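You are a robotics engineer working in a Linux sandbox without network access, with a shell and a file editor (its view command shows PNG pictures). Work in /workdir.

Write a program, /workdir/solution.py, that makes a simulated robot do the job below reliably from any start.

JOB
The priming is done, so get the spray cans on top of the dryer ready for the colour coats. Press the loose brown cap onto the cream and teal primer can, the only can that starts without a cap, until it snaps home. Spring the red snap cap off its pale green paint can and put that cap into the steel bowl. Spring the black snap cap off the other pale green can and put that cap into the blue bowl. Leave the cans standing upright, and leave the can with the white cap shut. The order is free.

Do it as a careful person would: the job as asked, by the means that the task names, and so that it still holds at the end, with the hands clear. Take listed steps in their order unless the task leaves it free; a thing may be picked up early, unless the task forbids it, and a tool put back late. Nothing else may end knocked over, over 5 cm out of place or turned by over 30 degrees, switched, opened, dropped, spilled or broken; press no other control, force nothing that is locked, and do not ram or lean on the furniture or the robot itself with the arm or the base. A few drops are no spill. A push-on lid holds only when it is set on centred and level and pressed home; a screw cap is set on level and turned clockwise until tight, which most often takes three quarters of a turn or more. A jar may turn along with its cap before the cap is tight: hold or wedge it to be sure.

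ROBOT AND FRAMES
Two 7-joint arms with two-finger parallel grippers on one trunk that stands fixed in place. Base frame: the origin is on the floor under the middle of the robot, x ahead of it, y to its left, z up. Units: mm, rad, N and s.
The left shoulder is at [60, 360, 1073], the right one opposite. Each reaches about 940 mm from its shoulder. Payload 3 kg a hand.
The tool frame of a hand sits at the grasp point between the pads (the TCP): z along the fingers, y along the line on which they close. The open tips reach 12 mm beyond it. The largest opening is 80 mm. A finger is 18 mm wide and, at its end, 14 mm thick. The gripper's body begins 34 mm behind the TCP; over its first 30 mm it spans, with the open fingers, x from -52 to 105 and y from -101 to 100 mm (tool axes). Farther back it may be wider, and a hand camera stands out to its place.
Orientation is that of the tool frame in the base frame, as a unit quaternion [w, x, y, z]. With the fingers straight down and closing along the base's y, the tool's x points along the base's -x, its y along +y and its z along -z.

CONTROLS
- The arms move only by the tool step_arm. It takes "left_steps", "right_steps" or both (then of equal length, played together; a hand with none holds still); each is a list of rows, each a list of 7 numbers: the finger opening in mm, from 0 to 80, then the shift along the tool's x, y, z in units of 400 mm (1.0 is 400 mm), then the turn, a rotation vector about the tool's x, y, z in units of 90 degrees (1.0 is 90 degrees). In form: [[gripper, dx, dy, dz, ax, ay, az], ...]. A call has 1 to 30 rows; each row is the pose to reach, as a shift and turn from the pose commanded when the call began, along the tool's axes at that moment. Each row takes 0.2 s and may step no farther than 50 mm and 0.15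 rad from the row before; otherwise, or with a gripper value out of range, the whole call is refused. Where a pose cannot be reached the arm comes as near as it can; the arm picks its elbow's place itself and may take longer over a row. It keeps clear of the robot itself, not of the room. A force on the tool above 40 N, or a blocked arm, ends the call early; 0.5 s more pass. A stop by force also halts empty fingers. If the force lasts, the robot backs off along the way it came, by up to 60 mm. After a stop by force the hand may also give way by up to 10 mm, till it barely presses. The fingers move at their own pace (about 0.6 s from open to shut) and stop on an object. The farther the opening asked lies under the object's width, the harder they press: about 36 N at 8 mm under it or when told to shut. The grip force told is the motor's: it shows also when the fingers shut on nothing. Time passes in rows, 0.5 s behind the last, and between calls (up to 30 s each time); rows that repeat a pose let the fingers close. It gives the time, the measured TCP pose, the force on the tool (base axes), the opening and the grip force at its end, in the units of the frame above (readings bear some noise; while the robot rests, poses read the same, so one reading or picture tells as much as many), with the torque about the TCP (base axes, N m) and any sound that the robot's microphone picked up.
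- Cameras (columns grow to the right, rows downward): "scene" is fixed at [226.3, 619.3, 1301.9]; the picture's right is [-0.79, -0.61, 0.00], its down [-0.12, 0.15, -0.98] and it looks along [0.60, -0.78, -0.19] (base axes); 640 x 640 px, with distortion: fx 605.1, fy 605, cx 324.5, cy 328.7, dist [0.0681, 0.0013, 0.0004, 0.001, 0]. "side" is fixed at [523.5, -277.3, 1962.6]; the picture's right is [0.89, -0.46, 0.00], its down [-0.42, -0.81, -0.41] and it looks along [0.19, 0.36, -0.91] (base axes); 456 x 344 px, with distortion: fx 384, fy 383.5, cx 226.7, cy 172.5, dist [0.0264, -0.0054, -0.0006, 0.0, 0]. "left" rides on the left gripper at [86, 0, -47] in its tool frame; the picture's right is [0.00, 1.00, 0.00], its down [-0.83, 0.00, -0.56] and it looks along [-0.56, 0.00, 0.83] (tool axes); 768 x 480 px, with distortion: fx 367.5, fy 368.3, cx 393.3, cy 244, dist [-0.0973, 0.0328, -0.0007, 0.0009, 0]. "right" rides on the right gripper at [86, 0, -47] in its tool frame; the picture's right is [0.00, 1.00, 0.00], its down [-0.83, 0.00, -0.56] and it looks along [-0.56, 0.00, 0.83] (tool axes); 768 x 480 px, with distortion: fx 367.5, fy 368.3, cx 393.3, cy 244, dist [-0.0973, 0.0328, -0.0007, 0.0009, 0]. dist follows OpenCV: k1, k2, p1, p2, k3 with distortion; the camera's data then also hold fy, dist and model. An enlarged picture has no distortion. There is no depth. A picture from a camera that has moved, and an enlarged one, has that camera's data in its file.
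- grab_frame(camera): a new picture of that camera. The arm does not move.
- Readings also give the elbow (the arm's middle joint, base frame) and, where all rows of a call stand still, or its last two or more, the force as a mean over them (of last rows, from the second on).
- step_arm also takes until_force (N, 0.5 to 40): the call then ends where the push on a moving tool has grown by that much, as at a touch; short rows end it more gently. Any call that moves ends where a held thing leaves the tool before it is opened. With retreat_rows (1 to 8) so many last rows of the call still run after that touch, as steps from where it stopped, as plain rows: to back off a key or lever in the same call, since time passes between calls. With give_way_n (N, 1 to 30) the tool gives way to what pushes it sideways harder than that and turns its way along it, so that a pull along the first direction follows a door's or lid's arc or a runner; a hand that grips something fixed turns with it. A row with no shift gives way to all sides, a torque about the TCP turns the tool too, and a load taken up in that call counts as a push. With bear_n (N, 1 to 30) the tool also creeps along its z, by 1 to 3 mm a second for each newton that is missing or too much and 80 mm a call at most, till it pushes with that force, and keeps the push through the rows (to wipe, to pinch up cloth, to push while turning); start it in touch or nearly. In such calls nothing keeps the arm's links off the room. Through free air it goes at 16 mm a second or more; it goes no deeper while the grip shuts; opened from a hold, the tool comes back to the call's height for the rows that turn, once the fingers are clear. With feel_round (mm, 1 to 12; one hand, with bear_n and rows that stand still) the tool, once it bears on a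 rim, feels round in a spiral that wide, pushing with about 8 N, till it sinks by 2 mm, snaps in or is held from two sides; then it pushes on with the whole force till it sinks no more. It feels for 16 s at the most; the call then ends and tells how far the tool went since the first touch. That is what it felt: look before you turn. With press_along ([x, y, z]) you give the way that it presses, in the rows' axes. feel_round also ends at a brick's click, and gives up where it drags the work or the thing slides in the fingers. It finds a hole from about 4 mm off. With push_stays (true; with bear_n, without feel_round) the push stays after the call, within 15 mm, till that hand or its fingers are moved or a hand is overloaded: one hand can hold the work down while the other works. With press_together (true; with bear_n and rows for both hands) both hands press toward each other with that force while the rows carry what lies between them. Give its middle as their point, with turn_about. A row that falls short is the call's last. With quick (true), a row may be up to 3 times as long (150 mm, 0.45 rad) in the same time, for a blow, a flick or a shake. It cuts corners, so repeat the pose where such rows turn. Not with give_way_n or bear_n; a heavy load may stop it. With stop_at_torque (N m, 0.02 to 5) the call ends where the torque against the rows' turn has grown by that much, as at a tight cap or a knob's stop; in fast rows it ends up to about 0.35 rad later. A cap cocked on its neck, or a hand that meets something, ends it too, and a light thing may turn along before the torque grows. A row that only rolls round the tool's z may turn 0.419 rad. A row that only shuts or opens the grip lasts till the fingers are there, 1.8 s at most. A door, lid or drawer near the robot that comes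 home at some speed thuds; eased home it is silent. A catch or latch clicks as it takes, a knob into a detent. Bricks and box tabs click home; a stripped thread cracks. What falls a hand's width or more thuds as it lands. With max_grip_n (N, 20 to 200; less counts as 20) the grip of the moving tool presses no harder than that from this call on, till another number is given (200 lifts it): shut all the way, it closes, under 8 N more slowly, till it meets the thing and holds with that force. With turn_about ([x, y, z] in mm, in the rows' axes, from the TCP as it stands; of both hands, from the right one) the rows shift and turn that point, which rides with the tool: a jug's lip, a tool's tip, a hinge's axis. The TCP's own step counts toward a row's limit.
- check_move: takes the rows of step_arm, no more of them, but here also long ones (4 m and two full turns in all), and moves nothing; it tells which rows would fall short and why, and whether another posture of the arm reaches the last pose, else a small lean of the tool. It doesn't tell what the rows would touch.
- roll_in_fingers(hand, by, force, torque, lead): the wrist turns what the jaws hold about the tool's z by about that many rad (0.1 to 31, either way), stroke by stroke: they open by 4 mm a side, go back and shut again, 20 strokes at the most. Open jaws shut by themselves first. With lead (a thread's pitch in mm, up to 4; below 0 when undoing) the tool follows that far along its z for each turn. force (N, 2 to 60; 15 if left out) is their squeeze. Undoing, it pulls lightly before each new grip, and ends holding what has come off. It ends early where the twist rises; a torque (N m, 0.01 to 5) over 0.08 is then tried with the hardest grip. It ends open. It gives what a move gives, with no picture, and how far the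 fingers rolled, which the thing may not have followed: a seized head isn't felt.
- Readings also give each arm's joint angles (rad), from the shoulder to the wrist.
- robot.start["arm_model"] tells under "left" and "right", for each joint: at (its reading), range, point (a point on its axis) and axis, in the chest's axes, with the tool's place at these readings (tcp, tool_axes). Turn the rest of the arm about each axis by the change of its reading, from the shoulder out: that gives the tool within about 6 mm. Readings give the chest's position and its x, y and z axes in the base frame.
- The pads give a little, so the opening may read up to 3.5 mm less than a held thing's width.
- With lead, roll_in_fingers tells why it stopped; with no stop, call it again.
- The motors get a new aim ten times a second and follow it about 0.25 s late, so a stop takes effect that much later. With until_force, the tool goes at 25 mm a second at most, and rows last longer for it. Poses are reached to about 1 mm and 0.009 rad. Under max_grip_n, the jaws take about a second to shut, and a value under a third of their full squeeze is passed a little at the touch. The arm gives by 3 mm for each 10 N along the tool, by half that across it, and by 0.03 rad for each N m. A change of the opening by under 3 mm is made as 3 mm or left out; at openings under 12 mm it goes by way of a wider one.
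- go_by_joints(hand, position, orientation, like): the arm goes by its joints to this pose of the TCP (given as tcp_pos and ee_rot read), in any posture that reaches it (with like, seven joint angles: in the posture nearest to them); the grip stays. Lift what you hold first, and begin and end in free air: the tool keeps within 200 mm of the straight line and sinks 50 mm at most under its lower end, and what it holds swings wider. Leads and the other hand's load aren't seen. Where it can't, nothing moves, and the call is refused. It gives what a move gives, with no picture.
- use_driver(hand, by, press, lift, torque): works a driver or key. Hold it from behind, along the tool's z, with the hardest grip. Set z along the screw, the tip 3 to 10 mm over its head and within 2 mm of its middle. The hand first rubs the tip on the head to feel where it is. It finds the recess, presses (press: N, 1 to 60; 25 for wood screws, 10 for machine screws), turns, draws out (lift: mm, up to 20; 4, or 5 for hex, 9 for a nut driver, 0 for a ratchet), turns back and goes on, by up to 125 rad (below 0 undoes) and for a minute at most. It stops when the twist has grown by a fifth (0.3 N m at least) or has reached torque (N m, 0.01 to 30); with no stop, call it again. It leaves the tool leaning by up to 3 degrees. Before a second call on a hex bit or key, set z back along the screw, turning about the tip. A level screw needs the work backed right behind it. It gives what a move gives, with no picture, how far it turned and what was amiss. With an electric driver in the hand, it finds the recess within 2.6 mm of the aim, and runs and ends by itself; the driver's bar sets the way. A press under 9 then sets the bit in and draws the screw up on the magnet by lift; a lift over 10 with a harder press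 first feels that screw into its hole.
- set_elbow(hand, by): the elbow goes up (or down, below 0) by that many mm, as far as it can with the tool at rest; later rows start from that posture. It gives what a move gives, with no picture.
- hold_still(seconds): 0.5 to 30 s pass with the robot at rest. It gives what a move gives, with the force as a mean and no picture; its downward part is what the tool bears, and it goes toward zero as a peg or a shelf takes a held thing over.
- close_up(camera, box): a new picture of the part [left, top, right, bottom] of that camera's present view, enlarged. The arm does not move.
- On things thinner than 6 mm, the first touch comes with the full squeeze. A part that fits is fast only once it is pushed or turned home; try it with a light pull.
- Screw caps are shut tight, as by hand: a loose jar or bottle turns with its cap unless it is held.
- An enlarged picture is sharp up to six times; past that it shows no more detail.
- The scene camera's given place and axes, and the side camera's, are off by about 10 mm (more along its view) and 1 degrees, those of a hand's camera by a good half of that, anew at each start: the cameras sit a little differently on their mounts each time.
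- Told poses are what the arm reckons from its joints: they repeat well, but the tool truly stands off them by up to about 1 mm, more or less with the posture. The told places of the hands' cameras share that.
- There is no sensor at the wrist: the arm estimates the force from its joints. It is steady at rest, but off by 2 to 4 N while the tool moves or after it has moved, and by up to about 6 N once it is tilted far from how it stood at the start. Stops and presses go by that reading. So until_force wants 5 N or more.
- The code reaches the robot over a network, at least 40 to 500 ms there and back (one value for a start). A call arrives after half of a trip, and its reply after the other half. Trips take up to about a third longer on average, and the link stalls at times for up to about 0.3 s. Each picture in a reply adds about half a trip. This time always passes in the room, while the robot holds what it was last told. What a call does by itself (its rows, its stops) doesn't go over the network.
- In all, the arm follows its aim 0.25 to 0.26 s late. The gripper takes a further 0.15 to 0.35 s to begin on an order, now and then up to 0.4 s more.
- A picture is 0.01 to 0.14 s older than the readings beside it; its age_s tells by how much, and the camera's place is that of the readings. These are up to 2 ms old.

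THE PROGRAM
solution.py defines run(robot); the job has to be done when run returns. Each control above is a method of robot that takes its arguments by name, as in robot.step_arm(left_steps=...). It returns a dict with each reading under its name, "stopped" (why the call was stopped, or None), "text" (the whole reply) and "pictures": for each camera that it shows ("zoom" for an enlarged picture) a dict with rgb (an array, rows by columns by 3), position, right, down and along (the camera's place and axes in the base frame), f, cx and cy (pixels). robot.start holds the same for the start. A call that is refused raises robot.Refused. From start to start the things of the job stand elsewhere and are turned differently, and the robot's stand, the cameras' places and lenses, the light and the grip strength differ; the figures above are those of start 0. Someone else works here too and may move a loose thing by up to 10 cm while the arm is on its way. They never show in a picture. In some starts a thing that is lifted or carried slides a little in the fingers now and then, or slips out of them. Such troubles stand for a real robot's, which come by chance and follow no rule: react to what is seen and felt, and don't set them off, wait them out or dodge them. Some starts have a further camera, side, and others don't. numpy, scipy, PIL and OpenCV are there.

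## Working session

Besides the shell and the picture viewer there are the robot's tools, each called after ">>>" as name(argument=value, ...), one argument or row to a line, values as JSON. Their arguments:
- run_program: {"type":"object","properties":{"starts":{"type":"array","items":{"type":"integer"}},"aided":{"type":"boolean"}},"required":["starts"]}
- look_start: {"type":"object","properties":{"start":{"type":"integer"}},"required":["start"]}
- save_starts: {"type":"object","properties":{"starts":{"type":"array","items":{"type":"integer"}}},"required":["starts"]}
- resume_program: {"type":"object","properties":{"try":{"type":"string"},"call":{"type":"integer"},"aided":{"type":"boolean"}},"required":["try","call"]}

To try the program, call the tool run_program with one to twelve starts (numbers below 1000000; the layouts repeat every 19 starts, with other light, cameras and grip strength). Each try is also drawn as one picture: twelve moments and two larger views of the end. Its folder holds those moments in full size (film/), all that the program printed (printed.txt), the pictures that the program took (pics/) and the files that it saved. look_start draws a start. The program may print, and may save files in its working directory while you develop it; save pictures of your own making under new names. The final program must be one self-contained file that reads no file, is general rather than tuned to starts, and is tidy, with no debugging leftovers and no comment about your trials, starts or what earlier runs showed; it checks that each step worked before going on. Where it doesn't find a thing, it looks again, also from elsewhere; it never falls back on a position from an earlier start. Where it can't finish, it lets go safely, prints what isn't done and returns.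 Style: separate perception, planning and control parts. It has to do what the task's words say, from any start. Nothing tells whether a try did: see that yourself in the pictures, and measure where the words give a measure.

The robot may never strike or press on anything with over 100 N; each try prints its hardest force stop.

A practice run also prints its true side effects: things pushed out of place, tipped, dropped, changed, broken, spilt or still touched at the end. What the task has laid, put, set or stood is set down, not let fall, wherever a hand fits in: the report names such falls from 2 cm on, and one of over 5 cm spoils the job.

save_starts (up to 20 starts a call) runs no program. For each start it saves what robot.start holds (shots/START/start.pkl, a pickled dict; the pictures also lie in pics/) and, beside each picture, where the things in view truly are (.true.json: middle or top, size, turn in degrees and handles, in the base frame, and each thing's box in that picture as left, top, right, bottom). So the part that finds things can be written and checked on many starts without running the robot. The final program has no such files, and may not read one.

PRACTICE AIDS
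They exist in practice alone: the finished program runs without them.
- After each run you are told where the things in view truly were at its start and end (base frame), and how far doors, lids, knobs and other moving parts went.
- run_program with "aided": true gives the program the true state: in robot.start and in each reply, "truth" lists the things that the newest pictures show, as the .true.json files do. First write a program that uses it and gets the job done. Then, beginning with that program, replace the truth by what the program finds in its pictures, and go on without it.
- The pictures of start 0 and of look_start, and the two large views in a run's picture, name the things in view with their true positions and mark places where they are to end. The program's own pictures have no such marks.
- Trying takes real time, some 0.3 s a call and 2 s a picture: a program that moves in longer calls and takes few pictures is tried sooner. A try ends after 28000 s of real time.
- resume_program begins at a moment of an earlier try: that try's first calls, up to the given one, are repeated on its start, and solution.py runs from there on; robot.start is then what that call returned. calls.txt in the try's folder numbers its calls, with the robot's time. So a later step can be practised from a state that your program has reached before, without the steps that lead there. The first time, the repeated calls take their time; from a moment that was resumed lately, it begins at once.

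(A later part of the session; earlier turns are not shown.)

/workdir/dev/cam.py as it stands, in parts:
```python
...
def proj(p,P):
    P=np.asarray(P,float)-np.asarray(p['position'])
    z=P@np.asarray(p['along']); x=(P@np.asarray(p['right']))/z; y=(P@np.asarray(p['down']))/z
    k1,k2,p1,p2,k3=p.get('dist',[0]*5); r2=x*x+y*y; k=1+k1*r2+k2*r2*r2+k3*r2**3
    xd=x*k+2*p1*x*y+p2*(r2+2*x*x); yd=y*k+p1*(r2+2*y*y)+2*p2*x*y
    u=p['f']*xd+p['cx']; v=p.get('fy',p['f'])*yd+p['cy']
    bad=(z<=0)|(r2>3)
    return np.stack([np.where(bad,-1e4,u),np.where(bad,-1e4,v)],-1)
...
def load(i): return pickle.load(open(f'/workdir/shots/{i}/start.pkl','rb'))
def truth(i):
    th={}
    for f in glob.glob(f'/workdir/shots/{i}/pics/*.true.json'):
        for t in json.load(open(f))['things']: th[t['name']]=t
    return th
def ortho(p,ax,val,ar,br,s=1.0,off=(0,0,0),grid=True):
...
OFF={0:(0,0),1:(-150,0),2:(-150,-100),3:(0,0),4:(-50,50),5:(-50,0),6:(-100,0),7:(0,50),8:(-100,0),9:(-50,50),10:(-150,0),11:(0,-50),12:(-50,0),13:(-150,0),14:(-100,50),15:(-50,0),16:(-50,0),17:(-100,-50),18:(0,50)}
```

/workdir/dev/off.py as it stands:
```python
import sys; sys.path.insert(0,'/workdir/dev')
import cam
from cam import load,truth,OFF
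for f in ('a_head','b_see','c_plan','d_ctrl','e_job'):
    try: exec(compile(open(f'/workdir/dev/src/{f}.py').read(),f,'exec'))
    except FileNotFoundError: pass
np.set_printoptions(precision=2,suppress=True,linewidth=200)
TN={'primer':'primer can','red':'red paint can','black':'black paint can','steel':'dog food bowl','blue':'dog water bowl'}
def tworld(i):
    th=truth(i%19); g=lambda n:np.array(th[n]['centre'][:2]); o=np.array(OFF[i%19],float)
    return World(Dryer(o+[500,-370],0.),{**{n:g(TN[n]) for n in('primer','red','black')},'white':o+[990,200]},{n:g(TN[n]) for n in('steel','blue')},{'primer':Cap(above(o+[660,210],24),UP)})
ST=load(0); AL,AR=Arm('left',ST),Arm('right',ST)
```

View /workdir/dev/o.png

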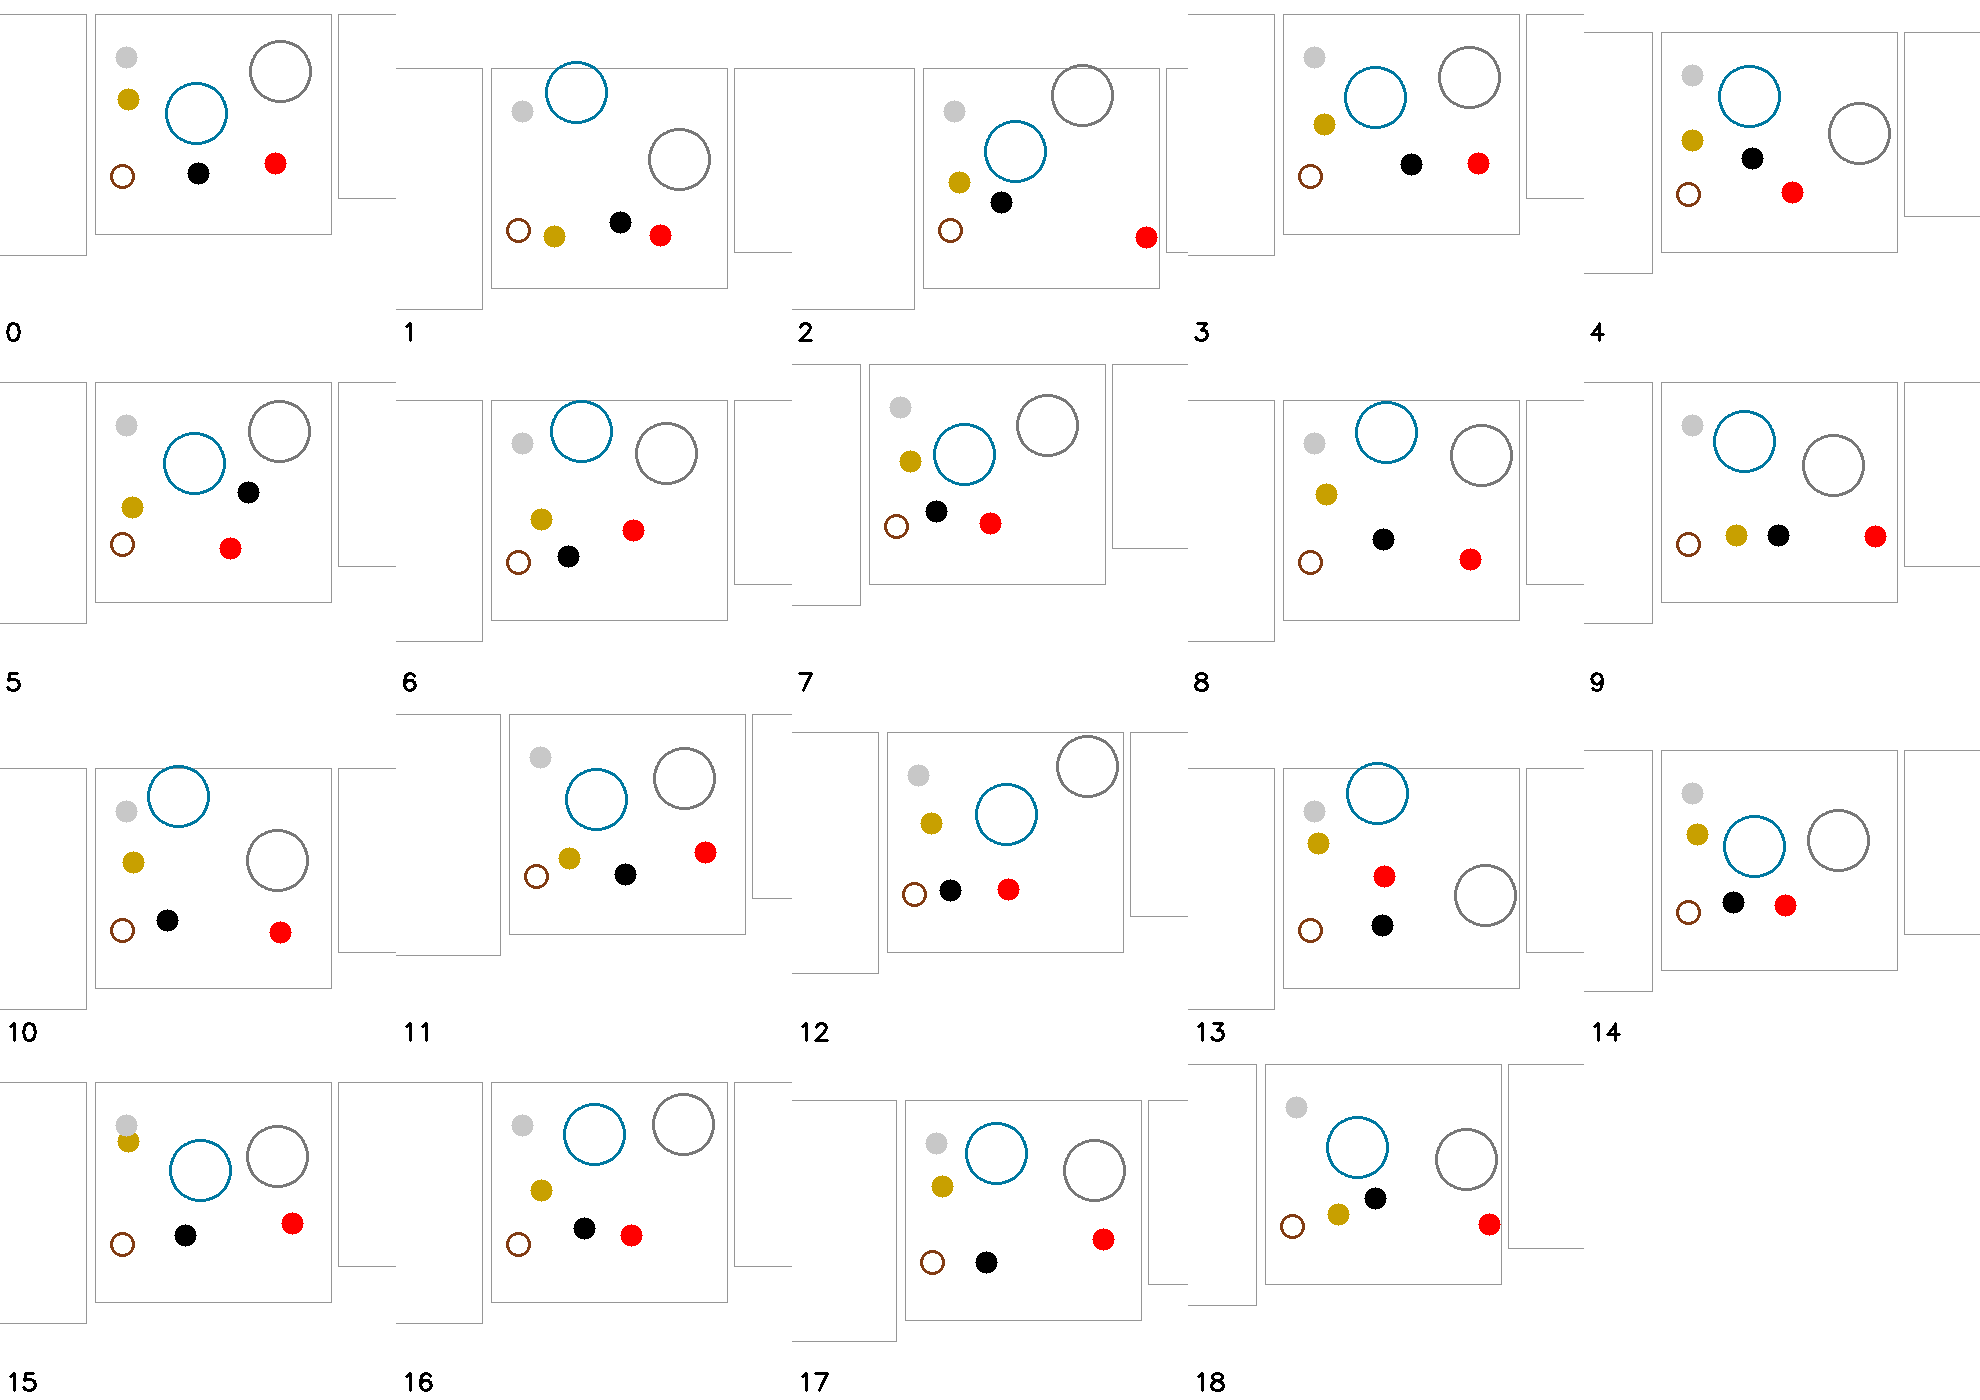

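```bash
cd /workdir; python - <<'E'
exec(open('/workdir/dev/off.py').read())
for i in range(20):
    th=truth(i); o=np.array(OFF[i%19])
    print(i,[(n,np.array(th[n]['centre'][:2])-o) for n in ('seal conditioner can','seal conditioner can cap','primer can cap','dryer timer','primer can') if n in th])
ims=[]
for i,c in ((15,'scene'),(15,'left'),(15,'right'),(1,'scene')):
    im=load(i)['pictures'][c]['rgb'][:,:,::-1]; ims.append(cv2.resize(im,None,fx=640/im.shape[0],fy=640/im.shape[0]))
cv2.imwrite('dev/o.png',np.vstack([np.hstack(ims[:2]),np.hstack(ims[2:])]))
E
```

```text
0 [('primer can cap', array([660., 210.])), ('primer can', array([874., 192.]))]
1 [('seal conditioner can cap', array([990., 200.])), ('primer can cap', array([660., 210.])), ('primer can', array([642., 110.]))]
2 [('seal conditioner can cap', array([990., 200.])), ('primer can cap', array([660., 210.])), ('primer can', array([792., 185.]))]
3 [('seal conditioner can cap', array([990., 200.])), ('primer can cap', array([660., 210.])), ('primer can', array([805., 171.]))]
4 [('primer can cap', array([660., 210.])), ('primer can', array([810., 200.]))]
5 [('primer can cap', array([660., 210.])), ('primer can', array([762., 182.]))]
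6 [('primer can cap', array([660., 210.])), ('primer can', array([779., 146.]))]
7 [('primer can', array([841., 170.]))]
8 [('seal conditioner can cap', array([990., 200.])), ('primer can cap', array([660., 210.])), ('primer can', array([850., 166.]))]
9 [('primer can', array([684.,  77.]))]
10 [('seal conditioner can cap', array([990., 200.])), ('primer can cap', array([660., 210.])), ('primer can', array([850., 179.]))]
11 [('primer can cap', array([660., 210.])), ('primer can', array([710., 117.]))]
12 [('primer can', array([857., 162.]))]
13 [('seal conditioner can cap', array([990., 200.])), ('primer can cap', array([660., 210.])), ('primer can', array([902., 187.]))]
14 [('primer can cap', array([660., 210.])), ('primer can', array([876., 184.]))]
15 [('primer can', array([947., 192.]))]
16 [('primer can', array([810., 145.]))]
17 [('seal conditioner can', array([990., 200.])), ('seal conditioner can cap', array([990., 200.])), ('primer can cap', array([660., 210.])), ('primer can', array([872., 181.]))]
18 [('primer can cap', array([660., 210.])), ('primer can', array([693.,  82.]))]
19 [('primer can cap', array([660., 210.])), ('primer can', array([874., 192.]))]
```

View /workdir/dev/o.png

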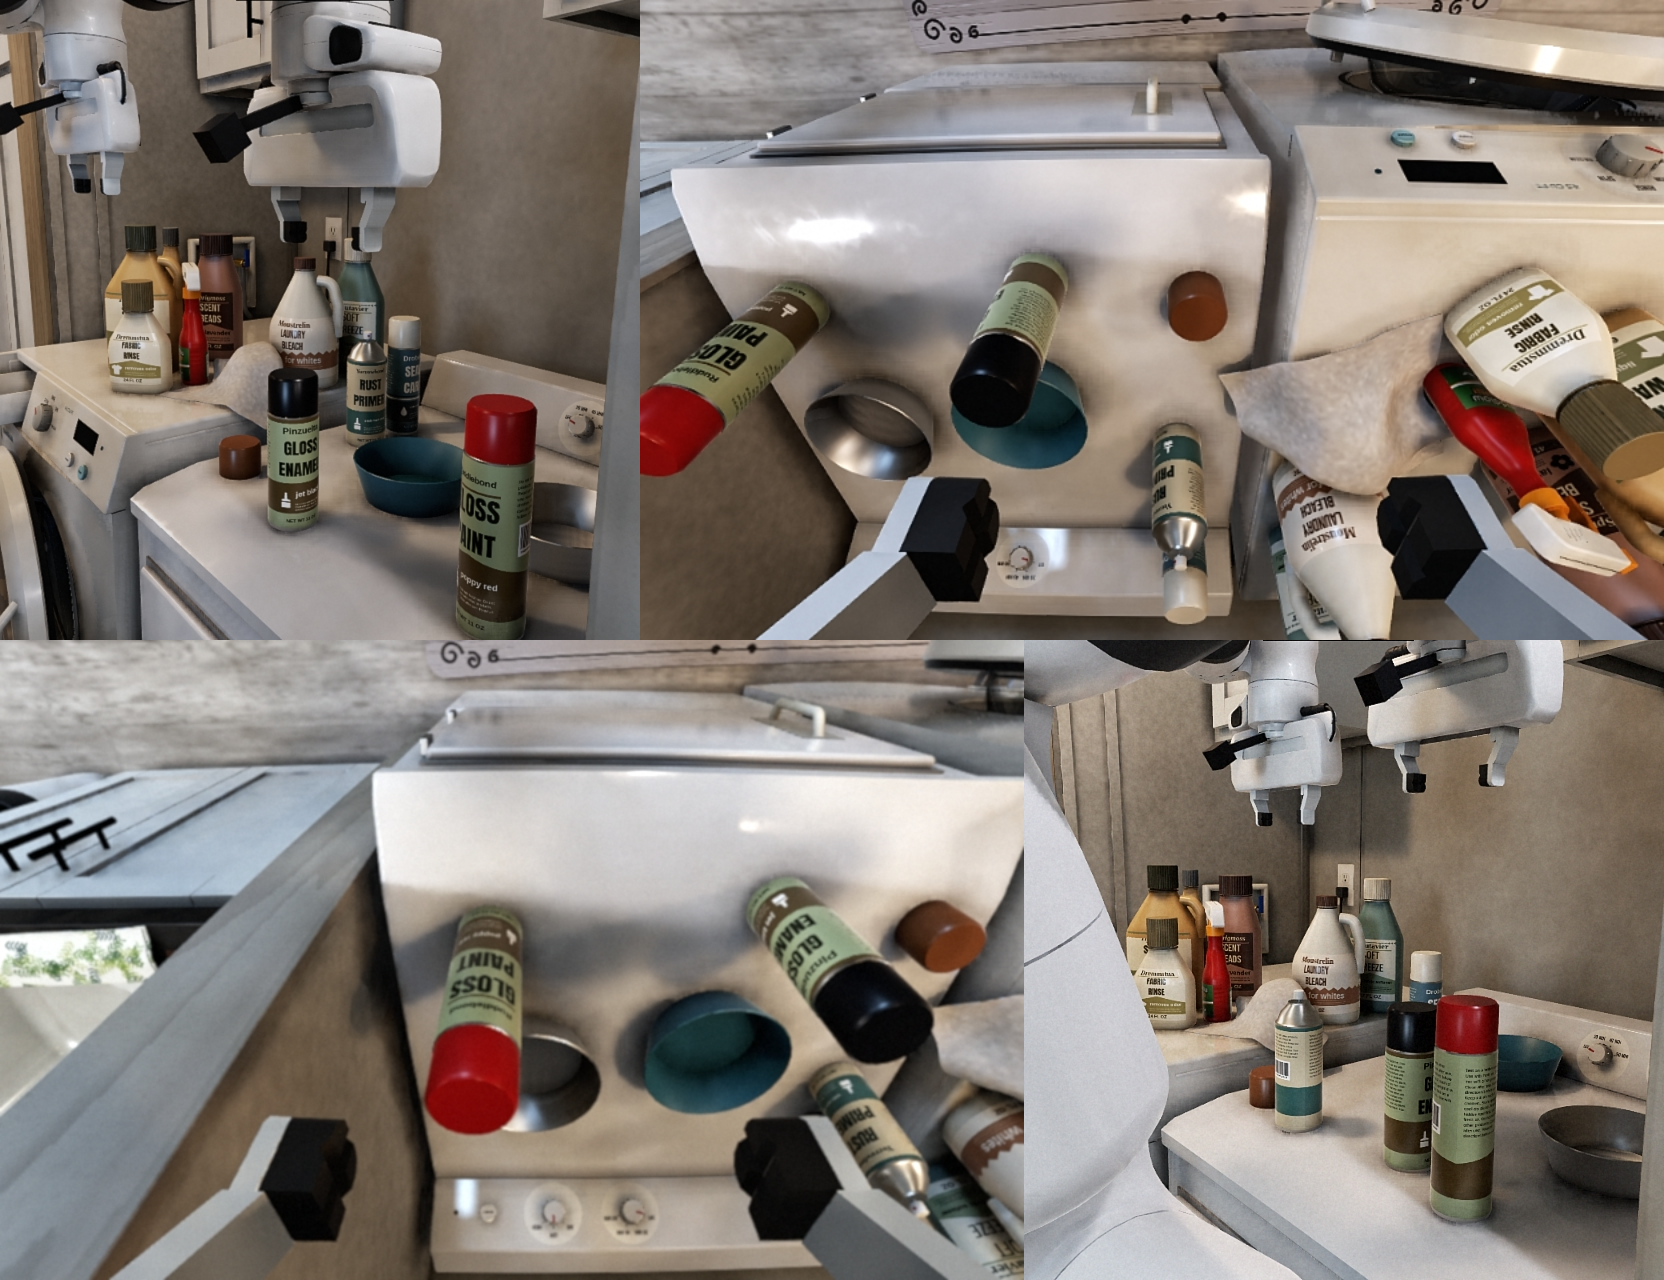

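```bash
cd /workdir; python - <<'E'
exec(open('/workdir/dev/off.py').read())
from cam import proj
prof=[(1110,910),(1150,1015),(1200,1020)]
ims=[]
for i,c,box in ((15,'scene',(380,300,640,500)),(1,'scene',(380,300,640,500)),(0,'scene',(40,300,300,500)),(15,'left',(130,330,480,480)),(15,'right',(280,330,630,480)),(0,'right',(280,330,630,480))):
    p=load(i)['pictures'][c]; o=np.array([*OFF[i],0]); k=660/(box[2]-box[0])
    im=cv2.resize(p['rgb'][box[1]:box[3],box[0]:box[2],::-1],None,fx=k,fy=k,interpolation=cv2.INTER_CUBIC)
    for x,z in prof:
        for y in np.arange(-370,290,15):
            u=(proj(p,o+[x,y,z])-box[:2]+.5)*k; cv2.circle(im,(int(u[0]),int(u[1])),1,(0,255,0),-1)
    ims.append(im)
cv2.imwrite('dev/o.png',np.vstack([np.hstack(ims[:3]),np.hstack(ims[3:])]))
E
```

```text
(no output)
```

View /workdir/dev/o.png

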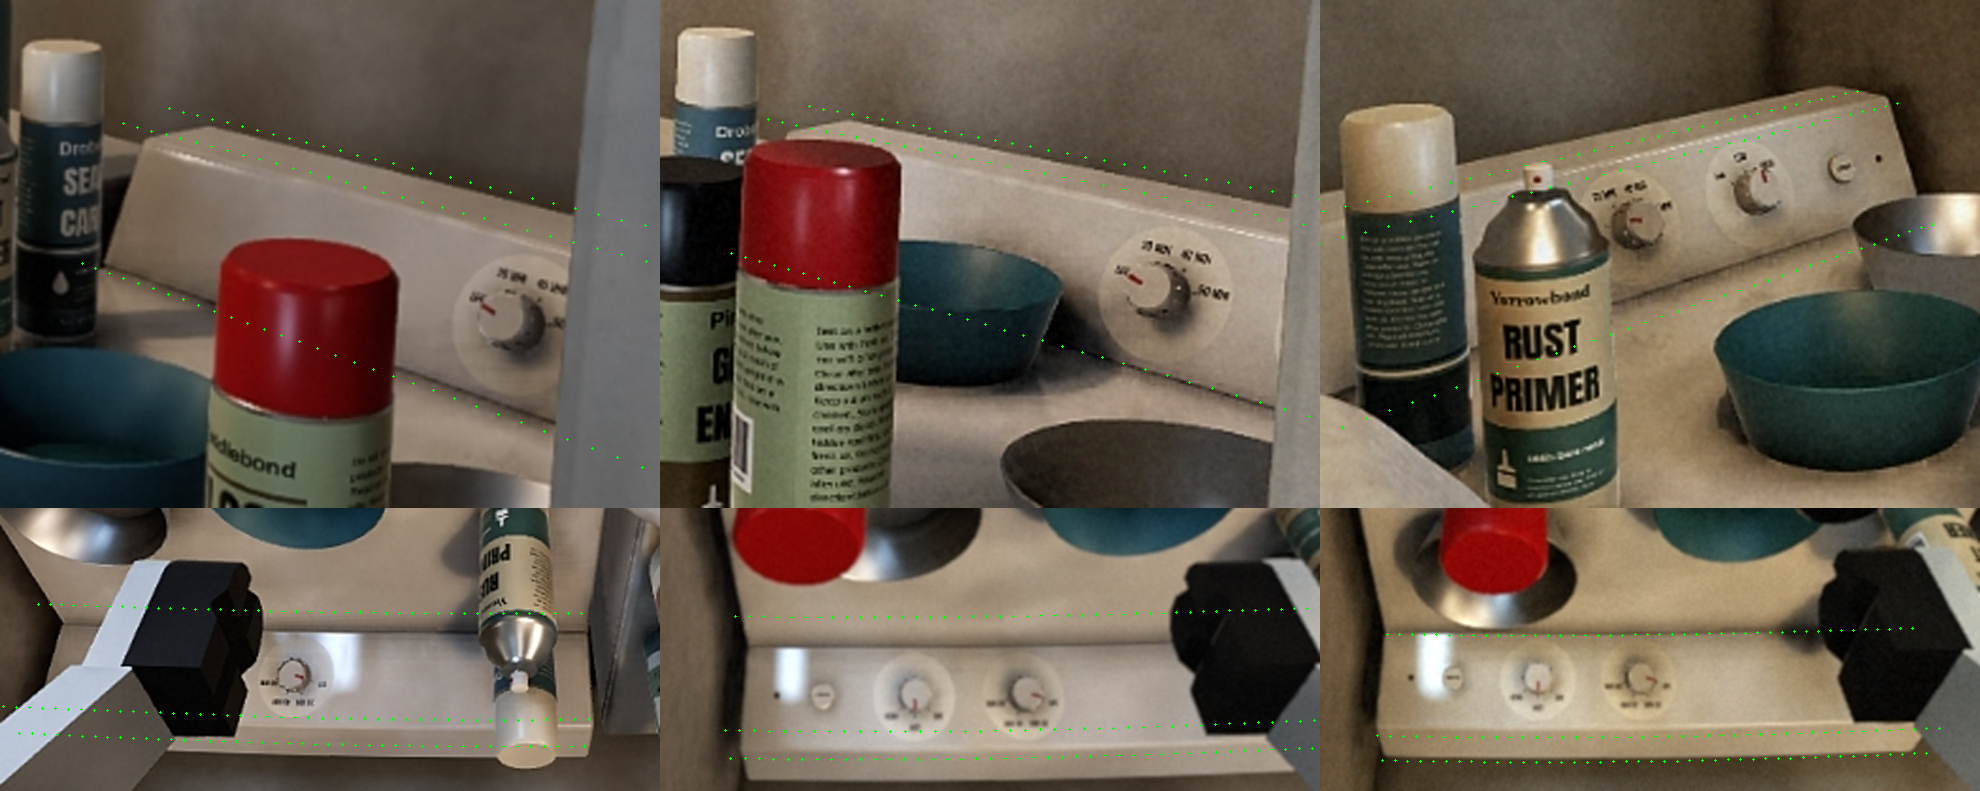

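```bash
cd /workdir; python - <<'E'
exec(open('/workdir/dev/off.py').read())
from cam import ortho
rows=[]
for c in ('left','right'):
    rows.append(np.hstack([ortho(load(i)['pictures'][c],2,958,(800,480),(360,40),1.0,off=(*OFF[i],0)) for i in (7,9,12,15,16,0)]))
cv2.imwrite('dev/o.png',np.vstack(rows))
E
```

```text
(no output)
```

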